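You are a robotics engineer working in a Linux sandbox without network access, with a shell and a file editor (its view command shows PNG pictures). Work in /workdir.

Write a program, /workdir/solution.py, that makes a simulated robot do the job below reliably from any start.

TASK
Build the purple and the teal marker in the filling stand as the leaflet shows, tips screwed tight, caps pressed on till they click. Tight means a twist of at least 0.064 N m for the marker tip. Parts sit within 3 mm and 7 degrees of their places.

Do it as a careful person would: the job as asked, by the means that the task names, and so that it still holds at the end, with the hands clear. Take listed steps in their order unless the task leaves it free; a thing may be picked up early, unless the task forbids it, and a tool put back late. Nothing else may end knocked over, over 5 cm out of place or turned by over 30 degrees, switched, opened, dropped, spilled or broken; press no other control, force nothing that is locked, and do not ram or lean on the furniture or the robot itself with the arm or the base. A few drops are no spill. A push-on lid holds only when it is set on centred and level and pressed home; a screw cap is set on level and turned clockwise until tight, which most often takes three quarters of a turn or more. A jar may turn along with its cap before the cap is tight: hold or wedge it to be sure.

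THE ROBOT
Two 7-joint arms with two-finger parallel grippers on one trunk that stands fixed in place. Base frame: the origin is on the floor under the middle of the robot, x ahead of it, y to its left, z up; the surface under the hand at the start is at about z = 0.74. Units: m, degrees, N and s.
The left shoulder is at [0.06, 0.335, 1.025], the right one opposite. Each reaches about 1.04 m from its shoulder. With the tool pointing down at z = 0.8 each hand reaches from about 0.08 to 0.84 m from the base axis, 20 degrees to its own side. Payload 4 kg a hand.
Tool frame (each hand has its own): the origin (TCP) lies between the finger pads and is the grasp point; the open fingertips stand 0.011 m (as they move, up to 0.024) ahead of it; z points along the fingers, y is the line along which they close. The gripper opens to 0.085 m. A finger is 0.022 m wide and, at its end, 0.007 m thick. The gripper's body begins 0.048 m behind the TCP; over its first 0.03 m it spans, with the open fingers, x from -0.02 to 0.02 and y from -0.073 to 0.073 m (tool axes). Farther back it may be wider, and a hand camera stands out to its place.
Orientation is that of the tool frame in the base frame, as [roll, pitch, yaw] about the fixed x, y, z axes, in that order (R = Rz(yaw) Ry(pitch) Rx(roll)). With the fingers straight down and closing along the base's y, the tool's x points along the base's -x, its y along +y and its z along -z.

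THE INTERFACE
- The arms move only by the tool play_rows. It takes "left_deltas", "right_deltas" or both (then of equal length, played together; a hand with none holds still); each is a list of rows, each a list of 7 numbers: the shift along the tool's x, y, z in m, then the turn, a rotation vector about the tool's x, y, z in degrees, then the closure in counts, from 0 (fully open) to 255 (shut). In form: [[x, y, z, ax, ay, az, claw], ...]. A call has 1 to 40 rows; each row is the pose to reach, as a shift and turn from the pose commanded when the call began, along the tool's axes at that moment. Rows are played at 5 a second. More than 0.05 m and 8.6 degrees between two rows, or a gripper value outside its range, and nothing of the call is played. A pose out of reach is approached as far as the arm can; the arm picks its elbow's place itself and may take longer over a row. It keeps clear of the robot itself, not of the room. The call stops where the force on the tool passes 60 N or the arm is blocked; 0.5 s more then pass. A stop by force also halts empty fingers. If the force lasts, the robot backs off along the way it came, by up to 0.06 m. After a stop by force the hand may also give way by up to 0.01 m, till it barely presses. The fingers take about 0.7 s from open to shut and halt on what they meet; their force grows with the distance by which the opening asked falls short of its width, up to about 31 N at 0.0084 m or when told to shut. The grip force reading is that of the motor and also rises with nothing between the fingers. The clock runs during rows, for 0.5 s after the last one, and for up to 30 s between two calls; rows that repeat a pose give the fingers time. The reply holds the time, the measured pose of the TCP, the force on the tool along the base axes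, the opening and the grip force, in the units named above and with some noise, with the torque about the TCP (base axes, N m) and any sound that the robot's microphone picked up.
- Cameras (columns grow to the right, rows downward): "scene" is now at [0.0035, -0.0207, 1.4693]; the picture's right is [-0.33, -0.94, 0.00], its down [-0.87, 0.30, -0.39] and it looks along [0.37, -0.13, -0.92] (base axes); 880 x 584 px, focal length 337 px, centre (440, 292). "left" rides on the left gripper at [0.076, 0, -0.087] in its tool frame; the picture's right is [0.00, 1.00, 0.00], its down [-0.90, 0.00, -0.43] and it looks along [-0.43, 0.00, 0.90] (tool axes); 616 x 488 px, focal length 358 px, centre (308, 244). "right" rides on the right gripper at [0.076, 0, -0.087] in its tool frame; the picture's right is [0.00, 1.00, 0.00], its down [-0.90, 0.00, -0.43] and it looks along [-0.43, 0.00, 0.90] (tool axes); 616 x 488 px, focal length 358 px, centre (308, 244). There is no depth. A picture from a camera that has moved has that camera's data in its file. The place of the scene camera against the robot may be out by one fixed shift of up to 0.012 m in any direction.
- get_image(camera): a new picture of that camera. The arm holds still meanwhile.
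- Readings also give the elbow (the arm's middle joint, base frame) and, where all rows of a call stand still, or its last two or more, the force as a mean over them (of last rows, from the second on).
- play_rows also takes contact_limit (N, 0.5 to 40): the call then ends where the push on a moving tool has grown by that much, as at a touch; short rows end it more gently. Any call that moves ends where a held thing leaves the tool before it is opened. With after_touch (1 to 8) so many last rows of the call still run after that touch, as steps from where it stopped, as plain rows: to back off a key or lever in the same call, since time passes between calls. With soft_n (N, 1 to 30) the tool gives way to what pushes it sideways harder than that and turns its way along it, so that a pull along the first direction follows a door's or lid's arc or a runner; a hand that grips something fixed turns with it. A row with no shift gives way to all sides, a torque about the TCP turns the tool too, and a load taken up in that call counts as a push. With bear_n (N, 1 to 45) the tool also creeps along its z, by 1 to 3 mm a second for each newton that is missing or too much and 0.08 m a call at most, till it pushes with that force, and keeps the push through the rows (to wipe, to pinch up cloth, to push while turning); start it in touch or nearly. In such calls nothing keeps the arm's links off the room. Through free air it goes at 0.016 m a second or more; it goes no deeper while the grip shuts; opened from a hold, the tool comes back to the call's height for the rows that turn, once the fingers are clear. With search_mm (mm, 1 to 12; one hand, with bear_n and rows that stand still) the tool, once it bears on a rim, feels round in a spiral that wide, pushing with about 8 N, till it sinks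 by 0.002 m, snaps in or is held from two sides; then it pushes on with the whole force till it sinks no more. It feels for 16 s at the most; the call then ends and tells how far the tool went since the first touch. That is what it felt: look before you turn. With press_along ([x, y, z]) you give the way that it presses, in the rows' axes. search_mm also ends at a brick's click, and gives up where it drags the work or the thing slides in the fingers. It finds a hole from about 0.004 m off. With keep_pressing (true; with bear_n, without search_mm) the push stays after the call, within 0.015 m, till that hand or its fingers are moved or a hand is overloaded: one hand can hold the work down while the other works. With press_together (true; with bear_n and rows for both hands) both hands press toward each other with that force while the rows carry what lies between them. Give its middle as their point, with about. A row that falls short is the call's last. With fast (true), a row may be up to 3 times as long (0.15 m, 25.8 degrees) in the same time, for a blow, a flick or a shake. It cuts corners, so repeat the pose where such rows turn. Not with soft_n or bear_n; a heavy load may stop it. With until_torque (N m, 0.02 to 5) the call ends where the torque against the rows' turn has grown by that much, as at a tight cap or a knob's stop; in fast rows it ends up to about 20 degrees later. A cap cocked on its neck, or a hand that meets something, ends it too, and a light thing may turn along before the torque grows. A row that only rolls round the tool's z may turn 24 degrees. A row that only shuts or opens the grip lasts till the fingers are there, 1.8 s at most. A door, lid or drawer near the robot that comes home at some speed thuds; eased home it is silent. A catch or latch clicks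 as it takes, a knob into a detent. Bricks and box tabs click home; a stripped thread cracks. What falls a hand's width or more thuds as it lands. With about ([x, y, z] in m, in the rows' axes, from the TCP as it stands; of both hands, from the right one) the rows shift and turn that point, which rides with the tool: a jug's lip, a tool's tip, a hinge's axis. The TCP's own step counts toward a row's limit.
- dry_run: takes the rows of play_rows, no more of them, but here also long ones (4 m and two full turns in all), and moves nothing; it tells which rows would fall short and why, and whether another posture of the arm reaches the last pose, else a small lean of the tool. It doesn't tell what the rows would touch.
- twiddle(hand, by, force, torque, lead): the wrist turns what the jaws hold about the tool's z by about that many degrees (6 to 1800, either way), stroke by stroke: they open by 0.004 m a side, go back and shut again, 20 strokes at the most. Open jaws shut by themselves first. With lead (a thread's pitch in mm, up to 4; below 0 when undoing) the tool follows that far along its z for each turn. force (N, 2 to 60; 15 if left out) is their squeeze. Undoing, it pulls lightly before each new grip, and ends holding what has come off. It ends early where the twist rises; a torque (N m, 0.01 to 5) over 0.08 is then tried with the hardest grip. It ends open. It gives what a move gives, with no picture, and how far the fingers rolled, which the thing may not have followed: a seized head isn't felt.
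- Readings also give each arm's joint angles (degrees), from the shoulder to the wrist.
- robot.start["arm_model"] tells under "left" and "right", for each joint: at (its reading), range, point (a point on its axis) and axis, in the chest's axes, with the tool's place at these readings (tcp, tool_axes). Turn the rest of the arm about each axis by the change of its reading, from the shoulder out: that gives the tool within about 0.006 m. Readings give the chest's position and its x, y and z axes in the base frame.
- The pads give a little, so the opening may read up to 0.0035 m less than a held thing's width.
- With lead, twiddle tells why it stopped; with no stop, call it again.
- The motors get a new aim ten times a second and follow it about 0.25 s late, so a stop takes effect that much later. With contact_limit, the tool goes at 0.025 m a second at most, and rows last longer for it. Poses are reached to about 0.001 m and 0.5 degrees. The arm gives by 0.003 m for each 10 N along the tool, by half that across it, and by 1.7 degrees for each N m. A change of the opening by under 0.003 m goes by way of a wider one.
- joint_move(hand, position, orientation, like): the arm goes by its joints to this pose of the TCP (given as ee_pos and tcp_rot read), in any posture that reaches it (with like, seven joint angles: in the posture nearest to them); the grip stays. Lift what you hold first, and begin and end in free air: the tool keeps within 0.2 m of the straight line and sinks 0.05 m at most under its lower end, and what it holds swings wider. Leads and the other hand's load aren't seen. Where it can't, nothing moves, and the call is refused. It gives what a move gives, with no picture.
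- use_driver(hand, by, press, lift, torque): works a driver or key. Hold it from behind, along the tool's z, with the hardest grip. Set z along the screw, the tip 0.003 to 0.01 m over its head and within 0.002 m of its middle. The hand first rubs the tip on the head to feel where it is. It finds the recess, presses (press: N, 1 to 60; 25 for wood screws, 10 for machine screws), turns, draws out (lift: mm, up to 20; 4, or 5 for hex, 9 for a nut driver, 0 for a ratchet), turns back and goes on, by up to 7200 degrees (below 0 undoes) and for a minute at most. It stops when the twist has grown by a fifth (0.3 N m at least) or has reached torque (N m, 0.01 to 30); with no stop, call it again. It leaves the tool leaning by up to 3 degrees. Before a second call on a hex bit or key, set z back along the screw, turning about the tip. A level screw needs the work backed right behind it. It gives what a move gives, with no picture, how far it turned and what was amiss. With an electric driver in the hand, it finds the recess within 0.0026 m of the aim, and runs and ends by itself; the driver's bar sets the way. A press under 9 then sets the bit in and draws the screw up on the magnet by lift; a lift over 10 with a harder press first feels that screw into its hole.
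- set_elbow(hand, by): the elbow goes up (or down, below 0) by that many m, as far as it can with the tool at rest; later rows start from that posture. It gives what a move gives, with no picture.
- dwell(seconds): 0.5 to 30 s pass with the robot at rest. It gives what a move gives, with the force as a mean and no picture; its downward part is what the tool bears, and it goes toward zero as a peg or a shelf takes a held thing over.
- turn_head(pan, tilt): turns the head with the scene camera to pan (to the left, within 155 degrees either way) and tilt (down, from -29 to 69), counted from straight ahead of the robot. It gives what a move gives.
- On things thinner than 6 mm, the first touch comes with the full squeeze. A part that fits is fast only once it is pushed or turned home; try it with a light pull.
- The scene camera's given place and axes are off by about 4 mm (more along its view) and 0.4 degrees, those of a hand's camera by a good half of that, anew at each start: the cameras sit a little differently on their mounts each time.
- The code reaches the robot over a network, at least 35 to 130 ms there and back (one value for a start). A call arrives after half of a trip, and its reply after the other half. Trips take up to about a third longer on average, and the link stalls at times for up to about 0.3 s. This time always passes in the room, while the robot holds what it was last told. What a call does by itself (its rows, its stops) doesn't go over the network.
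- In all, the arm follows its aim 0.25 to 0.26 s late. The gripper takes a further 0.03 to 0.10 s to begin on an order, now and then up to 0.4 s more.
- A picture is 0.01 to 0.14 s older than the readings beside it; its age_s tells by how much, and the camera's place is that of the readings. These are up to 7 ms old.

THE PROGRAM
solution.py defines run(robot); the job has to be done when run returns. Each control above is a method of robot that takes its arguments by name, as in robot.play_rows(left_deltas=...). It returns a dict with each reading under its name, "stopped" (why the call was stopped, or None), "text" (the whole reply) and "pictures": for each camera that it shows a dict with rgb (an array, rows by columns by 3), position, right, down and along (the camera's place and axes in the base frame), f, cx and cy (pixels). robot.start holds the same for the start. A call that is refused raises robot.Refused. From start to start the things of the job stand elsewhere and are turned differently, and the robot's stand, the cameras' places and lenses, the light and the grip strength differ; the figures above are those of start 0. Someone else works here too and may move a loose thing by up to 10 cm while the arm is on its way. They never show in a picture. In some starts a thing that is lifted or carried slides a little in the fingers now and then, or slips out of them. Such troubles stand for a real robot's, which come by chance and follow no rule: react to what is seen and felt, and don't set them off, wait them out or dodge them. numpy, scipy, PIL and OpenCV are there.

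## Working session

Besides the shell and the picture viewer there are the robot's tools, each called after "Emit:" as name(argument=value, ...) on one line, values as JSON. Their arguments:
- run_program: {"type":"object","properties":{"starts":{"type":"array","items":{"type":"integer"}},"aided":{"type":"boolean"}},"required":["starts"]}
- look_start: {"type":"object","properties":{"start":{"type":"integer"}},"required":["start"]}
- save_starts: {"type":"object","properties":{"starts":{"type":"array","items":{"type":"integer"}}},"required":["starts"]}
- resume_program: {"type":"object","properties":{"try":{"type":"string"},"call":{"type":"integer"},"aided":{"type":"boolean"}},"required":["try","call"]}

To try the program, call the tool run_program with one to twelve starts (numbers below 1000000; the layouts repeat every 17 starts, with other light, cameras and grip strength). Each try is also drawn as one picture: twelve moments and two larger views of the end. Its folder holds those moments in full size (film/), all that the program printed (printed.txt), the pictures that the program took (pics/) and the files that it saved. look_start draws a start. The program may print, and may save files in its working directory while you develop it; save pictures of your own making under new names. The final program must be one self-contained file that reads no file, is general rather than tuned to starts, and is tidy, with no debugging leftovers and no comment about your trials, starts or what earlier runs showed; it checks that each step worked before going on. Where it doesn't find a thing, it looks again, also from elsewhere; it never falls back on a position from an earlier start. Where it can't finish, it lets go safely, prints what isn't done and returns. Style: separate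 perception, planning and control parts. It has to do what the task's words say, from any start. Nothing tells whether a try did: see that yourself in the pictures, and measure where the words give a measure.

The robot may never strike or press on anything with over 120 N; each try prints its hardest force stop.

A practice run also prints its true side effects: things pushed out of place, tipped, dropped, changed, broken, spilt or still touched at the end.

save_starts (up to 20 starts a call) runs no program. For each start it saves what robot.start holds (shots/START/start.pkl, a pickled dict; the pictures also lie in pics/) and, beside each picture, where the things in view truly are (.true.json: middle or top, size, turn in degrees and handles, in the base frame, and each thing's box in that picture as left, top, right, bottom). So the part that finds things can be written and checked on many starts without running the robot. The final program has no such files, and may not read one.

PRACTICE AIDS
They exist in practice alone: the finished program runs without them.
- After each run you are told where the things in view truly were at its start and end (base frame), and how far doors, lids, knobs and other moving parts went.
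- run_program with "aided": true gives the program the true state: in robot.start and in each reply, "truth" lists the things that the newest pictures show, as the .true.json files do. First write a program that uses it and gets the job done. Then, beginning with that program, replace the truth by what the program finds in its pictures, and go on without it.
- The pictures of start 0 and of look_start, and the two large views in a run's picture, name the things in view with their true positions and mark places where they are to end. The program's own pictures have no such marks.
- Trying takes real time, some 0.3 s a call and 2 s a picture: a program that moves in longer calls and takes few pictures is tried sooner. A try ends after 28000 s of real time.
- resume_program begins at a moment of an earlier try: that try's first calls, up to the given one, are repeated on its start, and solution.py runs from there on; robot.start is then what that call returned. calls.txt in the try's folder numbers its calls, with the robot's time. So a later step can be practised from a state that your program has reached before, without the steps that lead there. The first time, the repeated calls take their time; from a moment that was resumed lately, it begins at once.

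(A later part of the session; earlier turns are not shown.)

```bash
cd /workdir && cat src/50_arm.py src/60_job.py
```

```text
# ======================================================================================
# Control: one arm
# ======================================================================================

TOUCH = 4.0                # N: the push at which a gentle move ends
FIRM_TOUCH = 10.0          # N: enough for a chamfer to guide a part in
SNAP_FORCE = 12.0          # N
TIGHT_TORQUE = 0.12        # N m, with a good margin over what the tip needs


class Trouble(Exception):
    """A step did not go as planned."""


class Arm:
    """Moves one hand to poses in the base frame and takes its pictures."""

    def __init__(self, robot, side):
        self.robot, self.side = robot, side
        self.claw = 0.0
        self.load = None       # the part between the fingers, with its pose in the tool frame
        self.snaps = 0         # how often something has been heard to snap home
        self.read(robot.start)
        self.camera = Camera(robot.start["pictures"][side], self.pose)

    def read(self, reply):
        self.pose = shift(*reply[f"{self.side}_ee_pos"])
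        self.pose[:3, :3] = Rotation.from_euler(
            "xyz", reply[f"{self.side}_tcp_rot"], degrees=True).as_matrix()
        self.opening = reply[f"{self.side}_opening"]
        self.elbow = np.array(reply[f"{self.side}_elbow"])
        self.roll = -SIDE_SIGN[self.side] * reply[f"{self.side}_joint angles"][6]
        self.snaps += "snap" in str(reply.get("heard"))
        return reply

    def look(self):
        picture = self.robot.get_image(camera=self.side)["pictures"][self.side]
        return View(picture, self.camera, self.pose, self.opening, self.load)

    def points(self):
        """Points all over the hand and its load, in the tool frame."""
        points = hand_points(max(self.opening, FULL_OPENING * (1 - self.claw / 255)))
        return np.vstack([points, self.load.corners()]) if self.load else points

    def holds(self, kind):
        return -0.0045 < self.opening - kind.width < 0.003

    def play(self, poses, **options):
        """Plays one call from the measured pose, and sees whether the load is still there."""
        steps = [inverse(self.pose) @ pose for pose in poses]
        rows = [[*step[:3, 3].tolist(), *turn_vector(step).tolist(), self.claw] for step in steps]
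        reply = self.read(self.robot.play_rows(**{f"{self.side}_deltas": rows}, **options))
        if self.load and (reply["stopped"] or not self.holds(self.load.kind)):
            self.read(self.robot.dwell(seconds=0.5))
            if not self.holds(self.load.kind):
                self.load = None
                raise Trouble("it slipped out of the fingers")
        return reply

    def keep_elbow_up(self):
        """The elbow wanders as the hand rolls; it must not swing out into the room."""
        top = top_elbow(self.side, self.pose)
        outward = SIDE_SIGN[self.side] * (self.elbow - shoulder(self.side))[1] > 0.03
        if np.linalg.norm(self.elbow - top) > (0.04 if outward else 0.10):
            self.read(self.robot.set_elbow(hand=self.side, by=float(top[2] - self.elbow[2] + 0.01)))

    def follow(self, poses):
        """Goes through the poses in free air, with a pause for the elbow in long turns."""
        dense, last = [], self.pose
        for pose in poses:
            dense += straight(last, pose, 0.04, 7.5)
            last = pose
        while dense:
            dense[:1] = straight(self.pose, dense[0], 0.045, 8.2)
            count = 1
            while count < min(len(dense), 39) and gap(self.pose, dense[count])[1] < 100:
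                count += 1
            leg, dense = dense[:count], dense[count:]
            reply = self.play(leg if dense else leg + leg[-1:])
            distance, angle = gap(self.pose, leg[-1])
            if reply["stopped"] or distance > 0.02 or angle > 6:
                raise Trouble(f"the {self.side} arm stopped short ({reply['stopped']})")
            if len(leg) > 3:
                self.keep_elbow_up()

    def settle(self, goal, tolerance=0.0005):
        """Goes to a pose nearby as exactly as the joints allow."""
        for _ in range(4):
            distance, angle = gap(self.pose, goal)
            if distance < tolerance and angle < 0.6:
                break
            self.follow([goal])

    def creep(self, goal, step=0.003, limit=TOUCH):
        """Goes slowly toward a pose until it touches something. Returns the reply."""
        poses = straight(self.pose, goal, max(step, gap(self.pose, goal)[0] / 38))
        return self.play([*poses, goal], contact_limit=limit)

    def rise(self, height):
        """Goes straight up, slowly at first."""
        start = straight(self.pose, raised(self.pose, min(height, 0.03)), 0.006)
        self.follow([*start, drawn_in(self.side, raised(self.pose, height))])

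    def bear_down(self, force, **options):
        """Pushes straight down on what the load touches. Returns the reply."""
        down = (-UP @ self.pose[:3, :3]).tolist()
        return self.play([self.pose] * 8, bear_n=force, press_along=down, **options)

    def set_opening(self, opening):
        """Sets the opening for the next move."""
        self.claw = float(np.clip(255 * (1 - opening / FULL_OPENING), 0, 255))

    def grasp(self, part):
        self.set_opening(0.0)
        self.play([self.pose] * 3)
        if not self.holds(part.kind):
            raise Trouble("the fingers did not close on it")
        self.load = between_pads(part.at(inverse(self.pose) @ part.pose))

    def release(self, kind):
        self.load = None
        self.set_opening(kind.width + PLAY - 0.002)
        self.play([self.pose] * 3)

    def twiddle(self, angle):
        """Screws what stands between the fingers in (or out, below 0). Returns whether it went tight."""
        reply = self.read(self.robot.twiddle(hand=self.side, by=float(angle), torque=TIGHT_TORQUE,
                                             lead=float(np.copysign(1000 * THREAD_PITCH, angle))))
        self.set_opening(self.opening)
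        return "torque asked for" in (reply["stopped"] or ""), abs(reply["fingers rolled"])


# ======================================================================================
# Control: the job
# ======================================================================================

MAX_TROUBLES = 7           # for one part
MAX_STEPS = 24
HEIGHT_TOLERANCE = 0.002


class Job:
    def __init__(self, robot):
        self.robot = robot
        self.arms = {side: Arm(robot, side) for side in SIDE_SIGN}
        self.arm = self.arms["left"]
        self.scene = Scene(NOMINAL_TABLE, np.full(GRID, 0.15, np.float32), None, {})
        self.surveyed = False      # whether the scene can be trusted
        self.watchful = True       # whether any change in view calls for a new survey
        self.fast = set()          # the tips that went tight and the caps that were pressed home
        self.finished = set()

    # ---- moving about ----

    def obstacles(self):
        return Obstacles(self.scene, self.scene.things(), self.arm.side)

    def travel(self, goal):
        arm = self.arm
        poses = route(arm.side, arm.pose, arm.roll, goal, arm.points(), self.obstacles())
        if poses is None:
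            raise Trouble(f"the {arm.side} arm has no way there")
        arm.follow(poses)

    def look_from(self, pose):
        arm = self.arm
        if not arm.load:
            arm.set_opening(FULL_OPENING)
        self.travel(self.obstacles().above(arm.side, pose, arm.points()))
        return arm.look()

    def use(self, side):
        """Parks the one hand to work with the other."""
        if side != self.arm.side:
            self.travel(parking_pose(self.arm.side))
            self.arm = self.arms[side]
        if self.scene.stand and not self.arm.camera.calibrated:
            self.calibrate_camera([])
        return self.arm

    # ---- looking ----

    def look_down(self, spots):
        side = self.arm.side
        return [self.look_from(camera_over(side, (x, y), SIDE_SIGN[side] * yaw, self.scene.table))
                for x, y, yaw in spots]

    def calibrate_camera(self, views):
        scene, arm = self.scene, self.arm
        views = views + [self.look_from(camera_toward(arm.side, scene.stand.middle(), *place))
                         for place in CALIBRATION_VIEWS]
        known_height = any(other.camera.calibrated for other in self.arms.values())
        stand = calibrate(arm.camera, scene.stand, views, scene.loose.values(), known_height)
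        if not arm.camera.calibrated:
            raise Trouble("the stand is not where it was")
        scene.stand, scene.table = stand, stand.pose[2, 3] - STAND_SIZE[2]

    def survey(self, needed):
        """Finds the stand, the loose parts and the clutter. Looks further if it misses the stand
        or the needed part."""
        scene, arm = self.scene, self.arm
        built = scene.stand.built if scene.stand else ()
        at_hand = {part.key for part in (*built, arm.load) if part}
        wanted = [key for key in itertools.product(BUILD_ORDER, COLOURS) if key not in at_hand]
        views = []
        for spots in (SURVEY_SPOTS, FURTHER_SPOTS):
            views += self.look_down(spots)
            stand = find_stand(views, scene.table, built)
            if stand:
                scene.stand = stand
                if not arm.camera.calibrated:
                    scene.clutter = map_clutter(views, scene.table, scene.things())
                    self.calibrate_camera(views)
                floors = [scene.table, scene.table + STAND_SIZE[2]]
                scene.loose = find_parts(wanted, views, floors, [scene.stand])
                scene.clutter = map_clutter(views, scene.table, scene.things())
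                if needed in scene.loose or needed in at_hand:
                    self.surveyed = True
                    return
        raise Trouble("it is not to be seen" if stand else "the stand is not to be seen")

    def watch(self, view, near):
        """Checks that the things are still where they were. One doubt for each part is followed up."""
        if self.watchful and scene_changed(self.scene, view, near):
            self.watchful = False
            raise Trouble("something has been moved")

    def check_load(self, view):
        """Sees how the part sits in the fingers. Returns whether it has slid by much."""
        held = track_held(view)
        if held is None:
            raise Trouble("it is not to be seen in the fingers")
        distance, angle = gap(self.arm.load.pose, held.pose)
        self.arm.load = view.load = held
        return distance > 0.004 or angle > 4

    def check_marker(self, colour, views):
        stand, fit = fit_marker(self.scene.stand, colour, views, self.scene.loose.values())
        if not fit.good():
            raise Trouble("the stand is not where it was")
        self.scene.stand = stand

    def inspect(self, key):
        """Looks at the top part of a marker from two sides. Returns how far it stands over its seat."""
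        (kind, colour), scene, arm = key, self.scene, self.arm
        top = scene.stand.marker(colour)[-1]
        rolls = (45, -45) if arm.roll > 0 else (-45, 45)
        views = [self.look_from(camera_toward(arm.side, top.middle(), roll, 0.20)) for roll in rolls]
        stand = measure_top(scene.stand, colour, views, scene.loose.values())
        if stand is None:
            if not any(is_missing(scene.stand.with_marker(colour, []), colour, view, ()) for view in views):
                scene.stand = scene.stand.with_marker(colour, scene.stand.marker(colour)[:-1])
            raise Trouble("it is not on its marker")
        scene.stand = stand
        return stand.height_of(stand.marker(colour)[-1]) - kind.seat

    # ---- taking and setting ----

    def take(self, move):
        arm, scene, part = self.use(move.side), self.scene, move.part
        hold = inverse(part.pose) @ move.tool
        views = []

        def look_again():
            views.append(arm.look())
            found = track_resting(part, views, scene.things(without=part.key))
            if found is None:
                raise Trouble("it is not where it was")
            scene.loose[part.key] = found
            return found

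        arm.set_opening(part.kind.width + move.play)
        self.travel(raised(move.tool, APPROACH))
        part = look_again()
        self.watch(views[0], part.middle())
        tool = part.pose @ hold
        lowest = transform(tool, fingertips(arm.opening))[:, 2].min()
        arm.settle(raised(tool, min(part.corners()[:, 2].max() - lowest + 0.012, APPROACH)),
                   tolerance=move.play / 7)
        if arm.creep(raised(tool, 0.002), step=0.005)["stopped"]:
            raise Trouble("the fingers met something on the way down")
        part = look_again()
        arm.settle(part.pose @ hold, tolerance=0.0008)
        arm.grasp(part)
        del scene.loose[part.key]
        arm.rise(0.04)

    def lay(self, move):
        """Sets the held part on the table, to take it with another grip."""
        arm, scene = self.arm, self.scene
        self.travel(raised(move.tool, APPROACH))
        view = arm.look()
        if self.check_load(view):
            return
        self.watch(view, move.part.middle())
        tool = setting_pose(arm.load, move.part.pose, scene.table + FLOOR_GAP / 2)
        arm.follow([raised(tool, 0.02)])
        arm.creep(tool, step=0.002)
        if arm.pose[2, 3] > tool[2, 3] + 0.005:
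            raise Trouble("it met something on the way down")
        arm.release(move.part.kind)
        scene.loose[move.part.key] = move.part
        arm.rise(0.06)

    def seat(self, move):
        """Sets the held part into its marker."""
        arm, scene = self.arm, self.scene
        kind, colour = move.part.key

        def over(height):
            """The tool pose with the part's foot at a height over the stand's top."""
            part = seating_pose(arm.load, scene.stand, move.spin)[1]
            return raised(part.pose @ inverse(arm.load.pose), height - kind.landing)

        top = max(corners[:, 2].max() for corners in
                  scene.stand.with_marker(other_colour(colour), []).solids()) - scene.stand.pose[2, 3]
        self.travel(over(top + 0.03))
        views = []
        for height in (top + 0.01, kind.mouth + 0.003):
            views.append(arm.look())
            if self.check_load(views[-1]):
                return
            self.check_marker(colour, views)
            self.watch(views[-1], move.part.middle())
            arm.settle(over(height), tolerance=0.001 if height > top else 0.0005)
        snaps = arm.snaps
        self.insert(seating_pose(arm.load, scene.stand, move.spin)[0], kind)
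        if kind is CAP and arm.snaps > snaps:
            self.fast.add(move.part.key)
        arm.release(kind)
        part = seating_pose(move.part.at(np.eye(4)), scene.stand, move.spin)[1]
        scene.stand = scene.stand.with_marker(colour, [*scene.stand.marker(colour), part])
        arm.rise(0.06)

    def insert(self, goal, kind):
        """Lowers the held part to the goal. If it stands on the rim, it feels for the way in."""
        arm = self.arm

        def outside():
            return arm.pose[2, 3] - goal[2, 3] > (kind.mouth - kind.landing) / 2

        arm.creep(goal, step=0.0025, limit=FIRM_TOUCH)
        if outside():
            arm.bear_down(6, search_mm=4)
        if outside():
            arm.creep(raised(arm.pose, goal[2, 3] - arm.pose[2, 3]), step=0.0025, limit=FIRM_TOUCH)
        if outside():
            raise Trouble("it does not go in")
        if kind is CAP:
            arm.bear_down(SNAP_FORCE)

    # ---- fastening ----

    def screw(self, key, planner):
        """Screws a tip that has been set on until it is tight."""
        scene, colour = self.scene, key[1]
        hold = grip(TIP, 0, False)
        move = planner.from_above(scene.stand.marker(colour)[-1], hold, turning=True)
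        arm = self.come_over(move, TIP.width + 0.010, 0.05)
        tip = scene.stand.marker(colour)[-1]
        tool = placed(move.tool, (tip.pose @ hold)[:3, 3])
        arm.settle(raised(tool, 0.028), tolerance=0.0015)
        if arm.creep(tool, step=0.005)["stopped"]:
            raise Trouble("the fingers met something on the way down")
        arm.settle(tool)
        left = 360 * ((scene.stand.height_of(tip) - TIP.seat) / THREAD_PITCH + 1)
        tight = False
        while left > 30 and not tight:
            tight, rolled = arm.twiddle(left)
            left -= max(rolled, 90)
        if tight:
            self.fast.add(key)
        arm.release(TIP)
        arm.rise(0.06)

    def press(self, key, planner):
        """Presses a part home with the shut fingers."""
        (kind, colour), scene = key, self.scene
        hold = shift(z=kind.length + fingertip_reach(0.0)) @ POINTING_DOWN
        move = planner.from_above(scene.stand.marker(colour)[-1], hold)
        arm = self.come_over(move, 0.0, 0.04)
        tool = placed(move.tool, (scene.stand.seat(*key).pose @ hold)[:3, 3])
        arm.settle(raised(tool, move.tool[2, 3] - tool[2, 3] + 0.006))
        arm.creep(tool)
        if kind is CAP:
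            arm.bear_down(18)
            self.fast.add(key)
        arm.rise(0.05)

    def come_over(self, move, opening, height):
        """Brings an empty hand over a marker and sees exactly where that stands."""
        if move.cost >= BLOCKED:
            raise Trouble("no hand can get at it from above")
        arm = self.use(move.side)
        arm.set_opening(opening)
        self.travel(drawn_in(arm.side, raised(move.tool, height)))
        self.check_marker(move.part.colour, [arm.look()])
        return arm

    # ---- the job ----

    def advance(self, key):
        """Does the next step for one part."""
        if not self.surveyed or not self.knows(key):
            self.survey(key)
        kind, arm = key[0], self.arm
        planner = Planner(self.scene, key, arm.side)
        if any(part.key == key for part in self.scene.stand.built):
            if kind is TIP:
                self.screw(key, planner)
            if self.inspect(key) < HEIGHT_TOLERANCE and (key in self.fast or kind in (BARREL, CARTRIDGE)):
                self.finished.add(key)
            elif kind is not TIP:
                self.press(key, Planner(self.scene, key, self.arm.side))
            return
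        move = planner.onward(arm.side, arm.load) if arm.load else planner.taking(self.scene.loose[key])
        if move.cost >= BLOCKED:
            raise Trouble("there is no room for the hand")
        if not arm.load:
            self.take(move)
        elif move.spin is None:
            self.lay(move)
        else:
            self.seat(move)

    def knows(self, key):
        parts = [*self.scene.loose.values(), *self.scene.stand.built, self.arm.load]
        return any(part and part.key == key for part in parts)

    def back_off(self):
        """Gets the hand clear after some trouble."""
        arm = self.arm
        with suppress(Trouble, self.robot.Refused):
            if not arm.load:
                arm.set_opening(min(arm.opening + 0.012, FULL_OPENING))
                arm.play([arm.pose] * 2)
            arm.rise(0.07)

    def fit_part(self, key):
        troubles = 0
        self.watchful = True
        for _ in range(MAX_STEPS):
            try:
                self.advance(key)
            except (Trouble, self.robot.Refused) as trouble:
                print(f"{key[1]} {key[0].name}: {trouble}")
                troubles += 1
                self.surveyed = False
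                self.back_off()
            if key in self.finished or troubles >= MAX_TROUBLES:
                break
        if self.arm.load:
            self.let_go()

    def let_go(self):
        """Leaves the held part on a free spot of the table."""
        arm = self.arm
        for _ in range(3):
            with suppress(Trouble, self.robot.Refused):
                if arm.load:
                    planner = Planner(self.scene, arm.load.key, arm.side)
                    move = planner.laying(arm.side, arm.load, [(part, 0) for part in planner.rests()])
                    if move.cost < BLOCKED:
                        self.lay(move)

    def difficulty(self, key):
        part = self.scene.loose.get(key)
        return Planner(self.scene, key, self.arm.side).taking(part).cost if part else BLOCKED

    def build(self):
        """Takes the leaflet's steps in order. In each, the part that is easier to get at comes first."""
        with suppress(Trouble, self.robot.Refused):
            self.use("right")
            self.survey((BARREL, COLOURS[0]))
        colours = COLOURS
        for kind in BUILD_ORDER:
            for colour in sorted(colours, key=lambda colour: self.difficulty((kind, colour))):
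                self.fit_part((kind, colour))
            colours = [colour for colour in colours if (kind, colour) in self.finished]
        with suppress(Trouble, self.robot.Refused):
            self.travel(parking_pose(self.arm.side))


def run(robot):
    job = Job(robot)
    job.build()
    missing = [f"{colour} {kind.name}" for kind in BUILD_ORDER for colour in COLOURS
               if (kind, colour) not in job.finished]
    print(f"Not done: {', '.join(missing)}." if missing else "Both markers are built.")
```

```bash
cd /workdir && cat dev/hooks.py dev/rec.py; cat work/build.sh work/sm.sh work/lg.sh work/ed.py work/lib.py; cat work/t27.py work/t30.py work/p1.py; ls; ls work
```

```text
# ---- development only: log what perception and planning decide ----
def _mm(v): return (np.asarray(v) * 1e3).round(1)
def _wrap(owner, name, show):
    f = getattr(owner, name) if not isinstance(owner, dict) else owner[name]
    def g(*a, **k):
        t = _tm.process_time(); r = f(*a, **k)
        try: dbg('* %s (%.1fs)' % (name, _tm.process_time() - t), show(r, *a, **k))
        except Exception as e: dbg('* %s hook error %r' % (name, e))
        return r
    if isinstance(owner, dict): owner[name] = g
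    else: setattr(owner, name, g)
def _mv(m):
    if m.tool is None: return 'none'
    h = inverse(m.tool) @ m.part.pose
    return 'cost %.1f %s %s tool %s yaw %.0f tilt %.0f lean %.0f spin %s lying %s %s' % (m.cost, m.side, m.part, _mm(m.tool[:3, 3]), tool_yaw(m.tool), tool_tilt(m.tool), np.degrees(np.arctan2(h[0, 2], -h[2, 2])), m.spin, m.part.lying(), {k: round(float(v), 2) for k, v in vars(Posture.at(m.side, m.tool)).items()})
def _pre(name, show):
    f = getattr(Job, name)
    def g(self, *a, **k):
        dbg('== %s' % name, show(*a, **k)); return f(self, *a, **k)
    setattr(Job, name, g)
for _n in ('take', 'lay', 'seat'): _pre(_n, _mv)
_pre('come_over', lambda m, *a: _mv(m))
for _n in ('survey', 'screw', 'press', 'inspect'): _pre(_n, lambda k, *a: k[1] + ' ' + k[0].name)
_G = globals()
_NAMES={'barrel':'marker barrel','cartridge':'ink cartridge','tip':'marker tip','cap':'marker cap'}
def _true(p, R=np.eye(3)):
    T = [t for t in REC.truth if t['name'] == _NAMES[p.kind.name]]
    if not T: return ''
    t = min(T, key=lambda t: np.linalg.norm(np.array(t['centre']) - p.middle()))
    return 'TRUE-EST %s tilt %s/%.0f' % (_mm((np.array(t['centre']) - p.middle()) @ R), t['tilt'], np.degrees(np.arccos(np.clip(p.pose[2, 2], -1, 1))))
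_wrap(_G, 'find_stand', lambda r, *a: r and (_mm(r.middle()), round(heading(r.pose[:3, 0]), 1)))
_wrap(_G, 'calibrate', lambda r, c, *a: (c.calibrated, _mm(r.middle()), _mm(c.mount[:3, 3]), round(c.edge_bias, 2)))
_wrap(_G, 'find_parts', lambda r, *a: ' | '.join('%s %s%s' % (p, _mm(p.middle()), ' lying %.0f' % heading(p.pose[:3, 2]) if p.lying() else '') for p in r.values()))
_wrap(_G, 'track_resting', lambda r, p, *a: r and (_mm(r.middle()), 'moved', _mm(r.middle() - p.middle()), round(gap(r.pose, p.pose)[1], 1), _true(r)))
_wrap(_G, 'track_held', lambda r, v, *a: r and ('foot', _mm(r.pose[:3, 3]), 'moved', _mm(r.pose[:3, 3] - v.load.pose[:3, 3]), turn_vector(r.pose @ inverse(v.load.pose)).round(1), np.round(np.hstack(track_held.info), 2), _true(r.at(v.tool @ r.pose), v.tool[:3, :3])))
_wrap(_G, 'fit_marker', lambda r, s, c, *a, **k: (_mm(r[0].middle() - s.middle()), round(gap(r[0].pose, s.pose)[1], 2), 'seat', _mm(r[0].seat(CAP, c).pose[:2, 3]), r[1].matched, r[1].expected))
_wrap(_G, 'measure_top', lambda r, s, c, *a: r and ('over seat', _mm(r.height_of(r.marker(c)[-1]) - r.marker(c)[-1].kind.seat), _true(r.marker(c)[-1])))
MAX_TROUBLES = 4
_f0 = Job.insert
def _ins(self, goal, kind):
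    dbg('-- insert goal', _mm(goal[:3, 3]), 'off', _mm(self.arm.pose[:3, 3] - goal[:3, 3]))
    try: return _f0(self, goal, kind)
    finally: dbg('-- inserted off', _mm(self.arm.pose[:3, 3] - goal[:3, 3]))
Job.insert = _ins
_got = []; _views = {}; _keep = []
def _dump(o):
    n = type(o).__name__
    if n == 'View': return ('View', _views[id(o)], o.tool, o.opening, _dump(o.load), o.camera.mount.copy(), o.camera.gains, o.camera.edge_bias)
    if n == 'Part': return ('Part', o.kind.name, o.colour, o.pose, o.bare)
    if n == 'Kind': return ('Kind', o.name)
    if n == 'Stand': return ('Stand', o.pose, _dump(list(o.built)))
    if n == 'Scene': return ('Scene', o.table, o.clutter.astype(np.float16), _dump(o.stand), _dump(list(o.loose.values())))
    if n in ('list', 'tuple', 'dict_values'): return [_dump(x) for x in o]
    if n == 'dict': return [_dump(x) for x in o.values()]
    if n in ('Fit', 'Camera'): return None
    return o
_l0 = Arm.look
def _look(self):
    v = _l0(self); _views[id(v)] = len(REC.log) - 1; return v
Arm.look = _look
def _catch(n):
    f = _G[n]
    def g(*a, **k):
        d = _dump(a); r = f(*a, **k); _got.append((n, len(REC.log) - 1, d, _dump(r))); return r
    _G[n] = g
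for _n in ('track_held', 'track_resting', 'fit_marker', 'measure_top', 'find_parts', 'find_stand', 'map_clutter', 'scene_changed'): _catch(_n)
_s0 = _Rec.save
def _save(s): _s0(s); _pk.dump(_got, open('caught.pkl', 'wb'))
_Rec.save = _save


# ---- development only ----
import pickle as _pk, time as _tm, traceback as _tb, builtins as _bi
np.set_printoptions(precision=4, suppress=True, linewidth=200)
_out = open('log.txt', 'w')
def dbg(*a): _bi.print(*a, file=_out, flush=True)
def print(*a): dbg('>>>', *a); _bi.print(*a)
class _Rec:
    def __init__(s, robot):
        s._r = robot; s.start = robot.start; s.Refused = robot.Refused; s.log = [('start', {}, s._slim(robot.start))]; s.last = robot.start; s.truth = {}; s.side = 'right'; globals()['REC'] = s
    def _slim(s, r):
        r = dict(r); r['pictures'] = {c: {k: v for k, v in p.items() if k != 'rgb'} for c, p in r.get('pictures', {}).items()}; return r
    def __getattr__(s, name):
        f = getattr(s._r, name)
        def call(**k):
            r = f(**k); s.log.append((name, k, s._slim(r)))
            if 'time' in r: s.last = r
            if name == 'get_image': s.truth = r.get('truth', [])
            extra = [l for l in r['text'].split('\n') if not l.startswith(('left_', 'right_', 'time', 'chest', 'head pan', 'left joints allow', 'right joints allow'))]
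            side = s.side = s.side if name == 'dwell' else 'left' if 'left_deltas' in k or k.get('hand') == 'left' or k.get('camera') == 'left' else 'right'
            if name not in ('get_image', 'dry_run'):
                dbg('  #%d %s t=%s' % (len(s.log) - 1, name, r.get('time')), side[0], len(k.get(side + '_deltas', [])), {a: b for a, b in k.items() if 'deltas' not in a} or '', r[side + '_ee_pos'], r[side + '_tcp_rot'], 'F', r[side + '_contact_force'], 'w', r[side + '_opening'], 'J', [round(j) for j in r[side + '_joint angles']], 'E', [round(j, 2) for j in r[side + '_elbow']], r['stopped'] or '', extra or '')
            elif name == 'dry_run':
                if 'every row' not in r['text']: dbg('  #%d dry' % (len(s.log) - 1), r['text'][:300])
            else: dbg('  #%d picture' % (len(s.log) - 1), k['camera'])
            return r
        return call
    def save(s): _pk.dump(s.log, open('log.pkl', 'wb'))
_run = run
def run(robot):
    r = _Rec(robot)
    try: _run(r)
    except Exception: print(_tb.format_exc())
    finally: r.save()
#!/bin/bash
# build.sh [dev files...]: no arguments gives the final program
cd /workdir && cat src/*.py "$@" > solution.py && python -m py_compile solution.py && wc -l solution.py
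#!/bin/bash
# sm.sh run [width]: decisions and troubles only
awk '/^  #/{ if ($0 ~ /leant|thud|blocked|crack/) print; else last=$1; next} {print last, $0}' /workdir/runs/$1/log.txt | sed -E "s/play_rows //; s/np.float64//g; s/array//g; s/\{'stretch.*//; s/ +/ /g; s/\([0-9.]+s\) //; s/[()']//g; s/\[ /[/g; s/ ,/,/g; s/, / /g; s/; the commanded pose is now the measured one//g; s/ lying False//" | cut -c1-${2:-170}
#!/bin/bash
# lg.sh run [from] [to] [width]: compact log
sed -E "s/play_rows //; s/np.float64//g; s/array//g; s/\{'stretch.*//; s/ +/ /g; s/; the commanded pose is now the measured one//g" /workdir/runs/$1/log.txt | grep -v picture | sed -n "${2:-1},${3:-9999}p" | cut -c1-${4:-200}
def sub(f,a,b,cnt=1):
    f='/workdir/'+f; s=open(f).read(); assert a in s,(f,a); open(f,'w').write(s.replace(a,b,cnt))
def between(f,a,b,new):
    f='/workdir/'+f; s=open(f).read(); i=s.index(a); j=s.index(b,i) if b else len(s); open(f,'w').write(s[:i]+new+s[j:])
import glob as _g
exec(''.join(open(f).read() for f in sorted(_g.glob('/workdir/src/[1-4]*.py'))))
from data import *
np.set_printoptions(precision=3,suppress=True,linewidth=170)
def tool_of(r,side):
    T=shift(*r[side+'_ee_pos']); T[:3,:3]=Rotation.from_euler('xyz',r[side+'_tcp_rot'],degrees=True).as_matrix(); return T
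def views_of(log):
    cams={s:Camera(log[0][2]['pictures'][s],tool_of(log[0][2],s)) for s in ('left','right')}; V=[]; last=None
    for i,(n,k,r) in enumerate(log):
        if 'right_ee_pos' in r: last=r
        for s in ('left','right'):
            if s in r['pictures'] and 'rgb' in r['pictures'][s]:
                v=View(r['pictures'][s],cams[s],tool_of(last,s),last[s+'_opening']); v.side=s; v.call=i; V.append(v)
    return cams,V
def draw(v,things,sc=1.0,crop=None,fingers=False,edges=None):
    im=(255*np.clip(v.rgb[:,:,::-1]/255,0,1)**0.6).astype(np.uint8).copy()
    if fingers: im[v.fingers,2]=120
    o=np.zeros(2)
    if crop is not None:
        c,h=crop; sc=sc/(2*h); o=np.array(c)-h; n=int(round(2*h*sc))
        im=cv2.warpAffine(im,np.array([[sc,0,-o[0]*sc],[0,sc,-o[1]*sc]]),(n,n),flags=cv2.INTER_CUBIC)
    else: im=cv2.warpAffine(im,np.array([[sc,0,0],[0,sc,0.]]),tuple((v.size*sc).astype(int)),flags=cv2.INTER_CUBIC)
    for p in silhouettes(v,things): cv2.polylines(im,[np.clip((p.polygon-o)*sc*16,-1e6,1e6).astype(np.int32)],True,(0,255,255),1,cv2.LINE_AA,4)
    if edges:
        for g in edges.groups:
            for p in (g[2]-o)*sc: cv2.circle(im,tuple(int(round(u)) for u in p),1,(0,0,255),-1)
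    return im
def sheet(tiles,cols,name='/workdir/work/a.png'):
    tiles=list(tiles)
    while len(tiles)%cols: tiles.append(tiles[0]*0)
    cv2.imwrite(name,np.vstack([np.hstack(tiles[i:i+cols]) for i in range(0,len(tiles),cols)]))
NAMES={'barrel':'marker barrel','cartridge':'ink cartridge','tip':'marker tip','cap':'marker cap'}
def caught(run,name):
    "-> list of (call, args, result) rebuilt with the current source"
    log=load_run(f'/workdir/runs/{run}'); K={k.name:k for k in BUILD_ORDER}
    def un(o):
        if isinstance(o,list): return [un(x) for x in o]
        if not isinstance(o,tuple): return o
        if o[0]=='Kind': return K[o[1]]
        if o[0]=='Part': return Part(K[o[1]],o[2],o[3],tuple(o[4]))
        if o[0]=='Stand': return Stand(o[1],tuple(un(o[2])))
        if o[0]=='Scene': return Scene(o[1],o[2],un(o[3]),{p.key:p for p in un(o[4])})
        c=Camera.__new__(Camera); c.mount,c.gains,c.edge_bias=o[5:8]; c.calibrated=True
        v=View(list(log[o[1]][2]['pictures'].values())[0],c,o[2],o[3],un(o[4])); v.call=o[1]; return v
    return [(i,un(a),un(r)) for n,i,a,r in pickle.load(open(f'/workdir/runs/{run}/caught.pkl','rb')) if n==name]
def mm(v): return (np.asarray(v)*1e3).round(1)
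import os; os.environ['OMP_NUM_THREADS']='1'; os.environ['OPENBLAS_NUM_THREADS']='1'
import lib
from lib import *
import sys, multiprocessing as mp
cv2.setNumThreads(1)
def samples():
    S=[]
    for run in sorted(os.path.basename(os.path.dirname(f)) for f in glob.glob('/workdir/runs/01[5-9]*/caught.pkl')):
        log=pickle.load(open(f'/workdir/runs/{run}/log.pkl','rb')); base=None; lastkey=None; lastcall=-9; n=0
        for i,(v,),r in caught(run,'track_held'):
            side='left' if 'left' in log[i][2]['pictures'] else 'right'
            regrasp=any(log[j][2].get(side+'_opening',0)>v.load.kind.width+0.004 for j in range(max(lastcall,0),i))
            if v.load.key!=lastkey or regrasp: base=v.load; n=0
            lastkey,lastcall=v.load.key,i; n+=1
            p=base.at(v.tool@base.pose); T=[t for t in log[i][2].get('truth',[]) if t['name']==NAMES[p.kind.name]]
            if not T or n>1: continue
            t=min(T,key=lambda t:np.linalg.norm(np.array(t['centre'])-p.middle()))
            d=(np.array(t['centre'])-p.middle()-[0,0,0.0005])@v.tool[:3,:3]; tl=np.degrees(np.arccos(p.pose[2,2]))
            if np.linalg.norm(d)<1.5e-3 and abs(t['tilt']-tl)<1.5: S.append((run,i,v,base))
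    return S
S=samples()
def one(k):
    run,i,v,base=S[k]; rng=np.random.default_rng(k); out=[]
    for size in (0,1,2):
        a=rng.uniform(0,2*np.pi); m=np.r_[0.003*np.cos(a),0,0.003*np.sin(a),0,rng.uniform(-3.5,3.5),0]*size
        v.load=base.at(nudge(shift(z=0.012),m,1.0)@base.pose)
        h=lib.track_held(v)
        if h is None: out.append([np.nan]*3); continue
        e=inverse(base.pose)@h.pose; out.append([1e3*np.hypot(*e[:2,3]),1e3*abs(e[2,3]),np.linalg.norm(turn_vector(e))])
    return out
def test(label):
    with mp.Pool(2) as P: R=np.array(P.map(one,range(len(S))))
    print('==',label,len(S))
    for kind in BUILD_ORDER:
        ix=[k for k in range(len(S)) if S[k][3].kind is kind]
        print('%-9s n=%d'%(kind.name,len(ix)),' | '.join('lat %.1f/%.1f ax %.1f tilt %.1f/%.1f miss %d'%(np.nanmean(R[ix,s,0]),np.nanmax(R[ix,s,0]),np.nanmean(R[ix,s,1]),np.nanmean(R[ix,s,2]),np.nanmax(R[ix,s,2]),np.isnan(R[ix,s,0]).sum()) for s in range(3)))
    return R
def lean(k): h=S[k][3].pose; return round(np.degrees(np.arctan2(h[0,2],-h[2,2])))
if __name__=='__main__':
    R=test('current')
    for k in range(len(S)):
        if not np.all(R[k,:2,0]<[1.2,2.8]) : print(S[k][0],S[k][1],S[k][3],lean(k),R[k].round(1).tolist())
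from lib import *
for side in ('right',):
    for x,y,yaw in (*SURVEY_SPOTS,*FURTHER_SPOTS):
        t=camera_over(side,(x,y),SIDE_SIGN[side]*yaw,0.74); w=wrist(t)-shoulder(side)
        print(side,(x,y,yaw),'tool',t[:3,3],'wrist out %.2f up %.2f'%(np.hypot(*w[:2]),w[2]),'elbow',top_elbow(side,t),{k:round(float(v),2) for k,v in vars(Posture.at(side,t)).items()})
for x,y,yaw in (*SURVEY_SPOTS,*FURTHER_SPOTS):
    t=camera_over('left',(x,y),yaw,0.74); w=wrist(t)-shoulder('left'); print((x,y,yaw),'%.2f'%np.hypot(*w[:2]),'%.2f'%Posture.at('left',t).room,end='; ')
from lib import *
import json,time,sys,pickle
# planner dry test on true layouts (no clutter except leaflet)
for s in range(17):
    T={}
    for c in ('scene','left','right'):
        j=json.load(open(f'../shots/{s}/pics/000_{c}.true.json'))
        for t in (j if isinstance(j,list) else j.get('things',j)): T[(t['name'],tuple(t['centre']))]=t
    T=list(T.values())
    if s==0: print(T[0])
    st=[t for t in T if t['name']=='filling stand'][0]
    stand=Stand(shift(st['centre'][0],st['centre'][1],0.778)@turn(z=st['yaw']))
    loose={}
    for k in BUILD_ORDER:
        for t,c in zip([t for t in T if t['name']==NAMES[k.name]],COLOURS):
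            p=list(resting_parts(k,c,0.74,t['yaw']+90))[1 if k is BARREL else 0]
            loose[(k,c)]=p.at(shift(*(np.array(t['centre'])-p.middle())[:2])@p.pose)
    H=np.zeros(GRID,np.float32); H[round((0.83-0.15)/CELL):]=0.6
    sc=Scene(0.74,H,stand,loose); side='right'; out=[]; t0=time.time()
    for k in BUILD_ORDER:
        for c in COLOURS:
            if (k,c) not in loose: out.append('?'); continue
            for _ in range(3):
                pl=Planner(sc,(k,c),side); m=pl.taking(loose[(k,c)])
                if m.tool is None or m.cost>=BLOCKED: out.append(k.name[:3]+' FAIL'); break
                side=m.side; held=m.part.at(inverse(m.tool)@m.part.pose); m2=pl.onward(side,held); h=held.pose
                out.append('%s %s%.0f %.1f%s'%(k.name[:3],side[0],np.degrees(np.arctan2(h[0,2],-h[2,2])),m.cost,'>' if m2.spin is None else ''))
                if m2.spin is None: loose[(k,c)]=m2.part
                else:
                    del loose[(k,c)]; sc.stand=sc.stand.with_marker(c,[*sc.stand.marker(c),sc.stand.seat(k,c)])
                    if k is TIP:
                        m3=Planner(sc,(k,c),side).from_above(sc.stand.marker(c)[-1],grip(TIP,0,False),True); side=m3.side; out.append('scr %s %.1f'%(side[0],m3.cost))
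                    break
    print(s,'%.0fs'%(time.time()-t0),' | '.join(out))
__pycache__
dev
pics
runs
shots
solution.py
src
start0
work
a.png
b.png
base.py
build.sh
c.png
c1.py
cands.npz
core0.py
d.png
data.py
e1.py
e2.py
e3.py
e4.py
e5.py
e6.py
e7.py
e8.py
ed.py
leaf0.png
lg.sh
lib.py
mont.py
mount0.npy
p1.py
p2.py
pr.sh
replay.py
sc0.png
sc1.png
sc2.png
sm.sh
t1.py
t10.py
t11.py
t12.py
t13.py
t14.py
t15.py
t16.py
t17.py
t18.py
t19.py
t2.py
t20.py
t21.py
t22.py
t23.py
t24.py
t25.py
t26.py
t27.py
t28.py
t29.py
t3.py
t30.py
t4.py
t5.py
t6.py
t7.py
t8.py
t9.py
vis.py
```

```bash
cd /workdir && cat work/t28.py work/t29.py; ls runs
```

```text
from t27 import *
SRC='''
def cands(view):
    pads = view.tool @ shift(z=0.012)
    part = view.load.at(view.tool @ view.load.pose)

    def moved(amounts):
        return part.at(nudge(pads, amounts, 1.0) @ part.pose)

    def support(trial): return outline_support(view, trial, np.zeros((1, 3)))[0]
    def merit(trial):
        return support(trial) - 0.05 * np.log1p(displacement(part, trial) / 0.001)

    def fitted(amounts,k):
        play = 0.0003 + displacement(part, moved(amounts)) / k
        spread = np.array([play, 0.0003, play, 0.2, 1000 * play, 0.2])
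        return refine(part, [view], (), spread, frame=pads, reaches=(), sharp=(3, 2, 1.5),
                      start=amounts / spread)

    shifts = lattice((-0.012, 0.012), (0.0, 0.0), (-0.012, 0.018), 0.0006)
    guesses = []
    for angle in range(-30, 31, 2):
        supports = outline_support(view, moved(np.r_[0, 0, 0, 0, angle, 0]), shifts @ pads[:3, :3].T)
        guesses.append(np.r_[shifts[np.argmax(supports)], 0, angle, 0])
    guesses.sort(key=lambda amounts: -merit(moved(amounts)))
    fits=[fitted(np.zeros(6),1)]+[fitted(g,k) for k in (2,4) for g in guesses[:6]]
    return [(inverse(view.tool) @ f.thing.pose, support(f.thing), f.share(), displacement(part,f.thing)) for f in fits]
'''
exec(SRC,vars(lib))
def one(k):
    run,i,v,base=S[k]; rng=np.random.default_rng(k); out=[]
    for size in (0,0.5,1,1,2):
        a=rng.uniform(0,2*np.pi); m=np.r_[0.003*np.cos(a),0,0.003*np.sin(a),0,rng.uniform(-3.5,3.5),0]*size
        v.load=base.at(nudge(shift(z=0.012),m,1.0)@base.pose); row=[]
        for pose,su,sh,d in lib.cands(v):
            e=inverse(base.pose)@pose; row.append([1e3*np.hypot(*e[:2,3]),1e3*abs(e[2,3]),np.linalg.norm(turn_vector(e)),su,sh,d*1e3])
        out.append(row)
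    return out
with mp.Pool(2) as P: R=np.array(P.map(one,range(len(S))))
np.savez('cands.npz',R=R,kind=[BUILD_ORDER.index(s[3].kind) for s in S],lean=[lean(k) for k in range(len(S))])
import numpy as np
Z=np.load('cands.npz'); R=Z['R']
np.set_printoptions(precision=2,suppress=True,linewidth=200)
def ev(cols,w,pr,lin,bonus):
    X=R[:,:,[0]+cols]; sc=X[...,3]+w*X[...,4]-pr*np.log1p(X[...,5])-lin*X[...,5]; sc[:,:,0]+=bonus
    B=np.take_along_axis(X,sc.argmax(2)[:,:,None,None],2)[:,:,0]
    return B
res=[]
for name,cols in (('k2',list(range(1,7))),('k4',list(range(7,13))),('both',list(range(1,13)))):
  for w in (0,0.5,1):
    for pr in (0,0.05,0.1):
      for lin in (0,0.01,0.02):
        for bonus in (0,0.05,0.1,0.15):
            B=ev(cols,w,pr,lin,bonus); bad=(B[...,0]>1.5)|(B[...,2]>3)|(B[...,4]<0.5)
            res.append((bad[:,0].mean()*5+bad[:,1:4].mean()+0.3*bad[:,4].mean(),name,w,pr,lin,bonus,bad.sum(0),B[...,0].mean(0),B[...,0].max(0)))
res.sort(key=lambda r:r[0])
for r in res[:10]: print(*r)
print()
print('nominal share, unslid',np.sort(R[:,0,0,4])[:8]); 
for name,cols in (('k2',list(range(1,7))),('k4',list(range(7,13))),('mix',[1,2,3,7,8,9,10,11,12])):
  for thr in (0.4,0.5):
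    X=R[:,:,[0]+cols]; sc=X[...,3]+0.5*X[...,4]-0.1*np.log1p(X[...,5])-0.01*X[...,5]-10*(X[...,4]<thr); sc[:,:,0]+=0.05
    B=np.take_along_axis(X,sc.argmax(2)[:,:,None,None],2)[:,:,0]
    print(name,thr,'lat>1.5',(B[...,0]>1.5).sum(0),'lat>3',(B[...,0]>3).sum(0),'tilt>3',(B[...,2]>3).sum(0),'none',(B[...,4]<thr).sum(0),B[...,0].mean(0),B[...,0].max(0))
print([(int(Z['kind'][k]),int(Z['lean'][k]),B[k,:,0].round(1).tolist()) for k in range(len(B)) if B[k,:4,0].max()>2])
002_start0
003_start0
004_start0
005_start0
006_start0
007_start0
008_start0
009_start0
010_start0
011_start0
012_start1
012_start10
012_start11
012_start12
012_start2
012_start3
012_start4
012_start5
012_start6
012_start7
012_start8
012_start9
013_start1
014_start1
015_start0
015_start1
016_start2
016_start3
016_start4
016_start5
016_start6
016_start7
```

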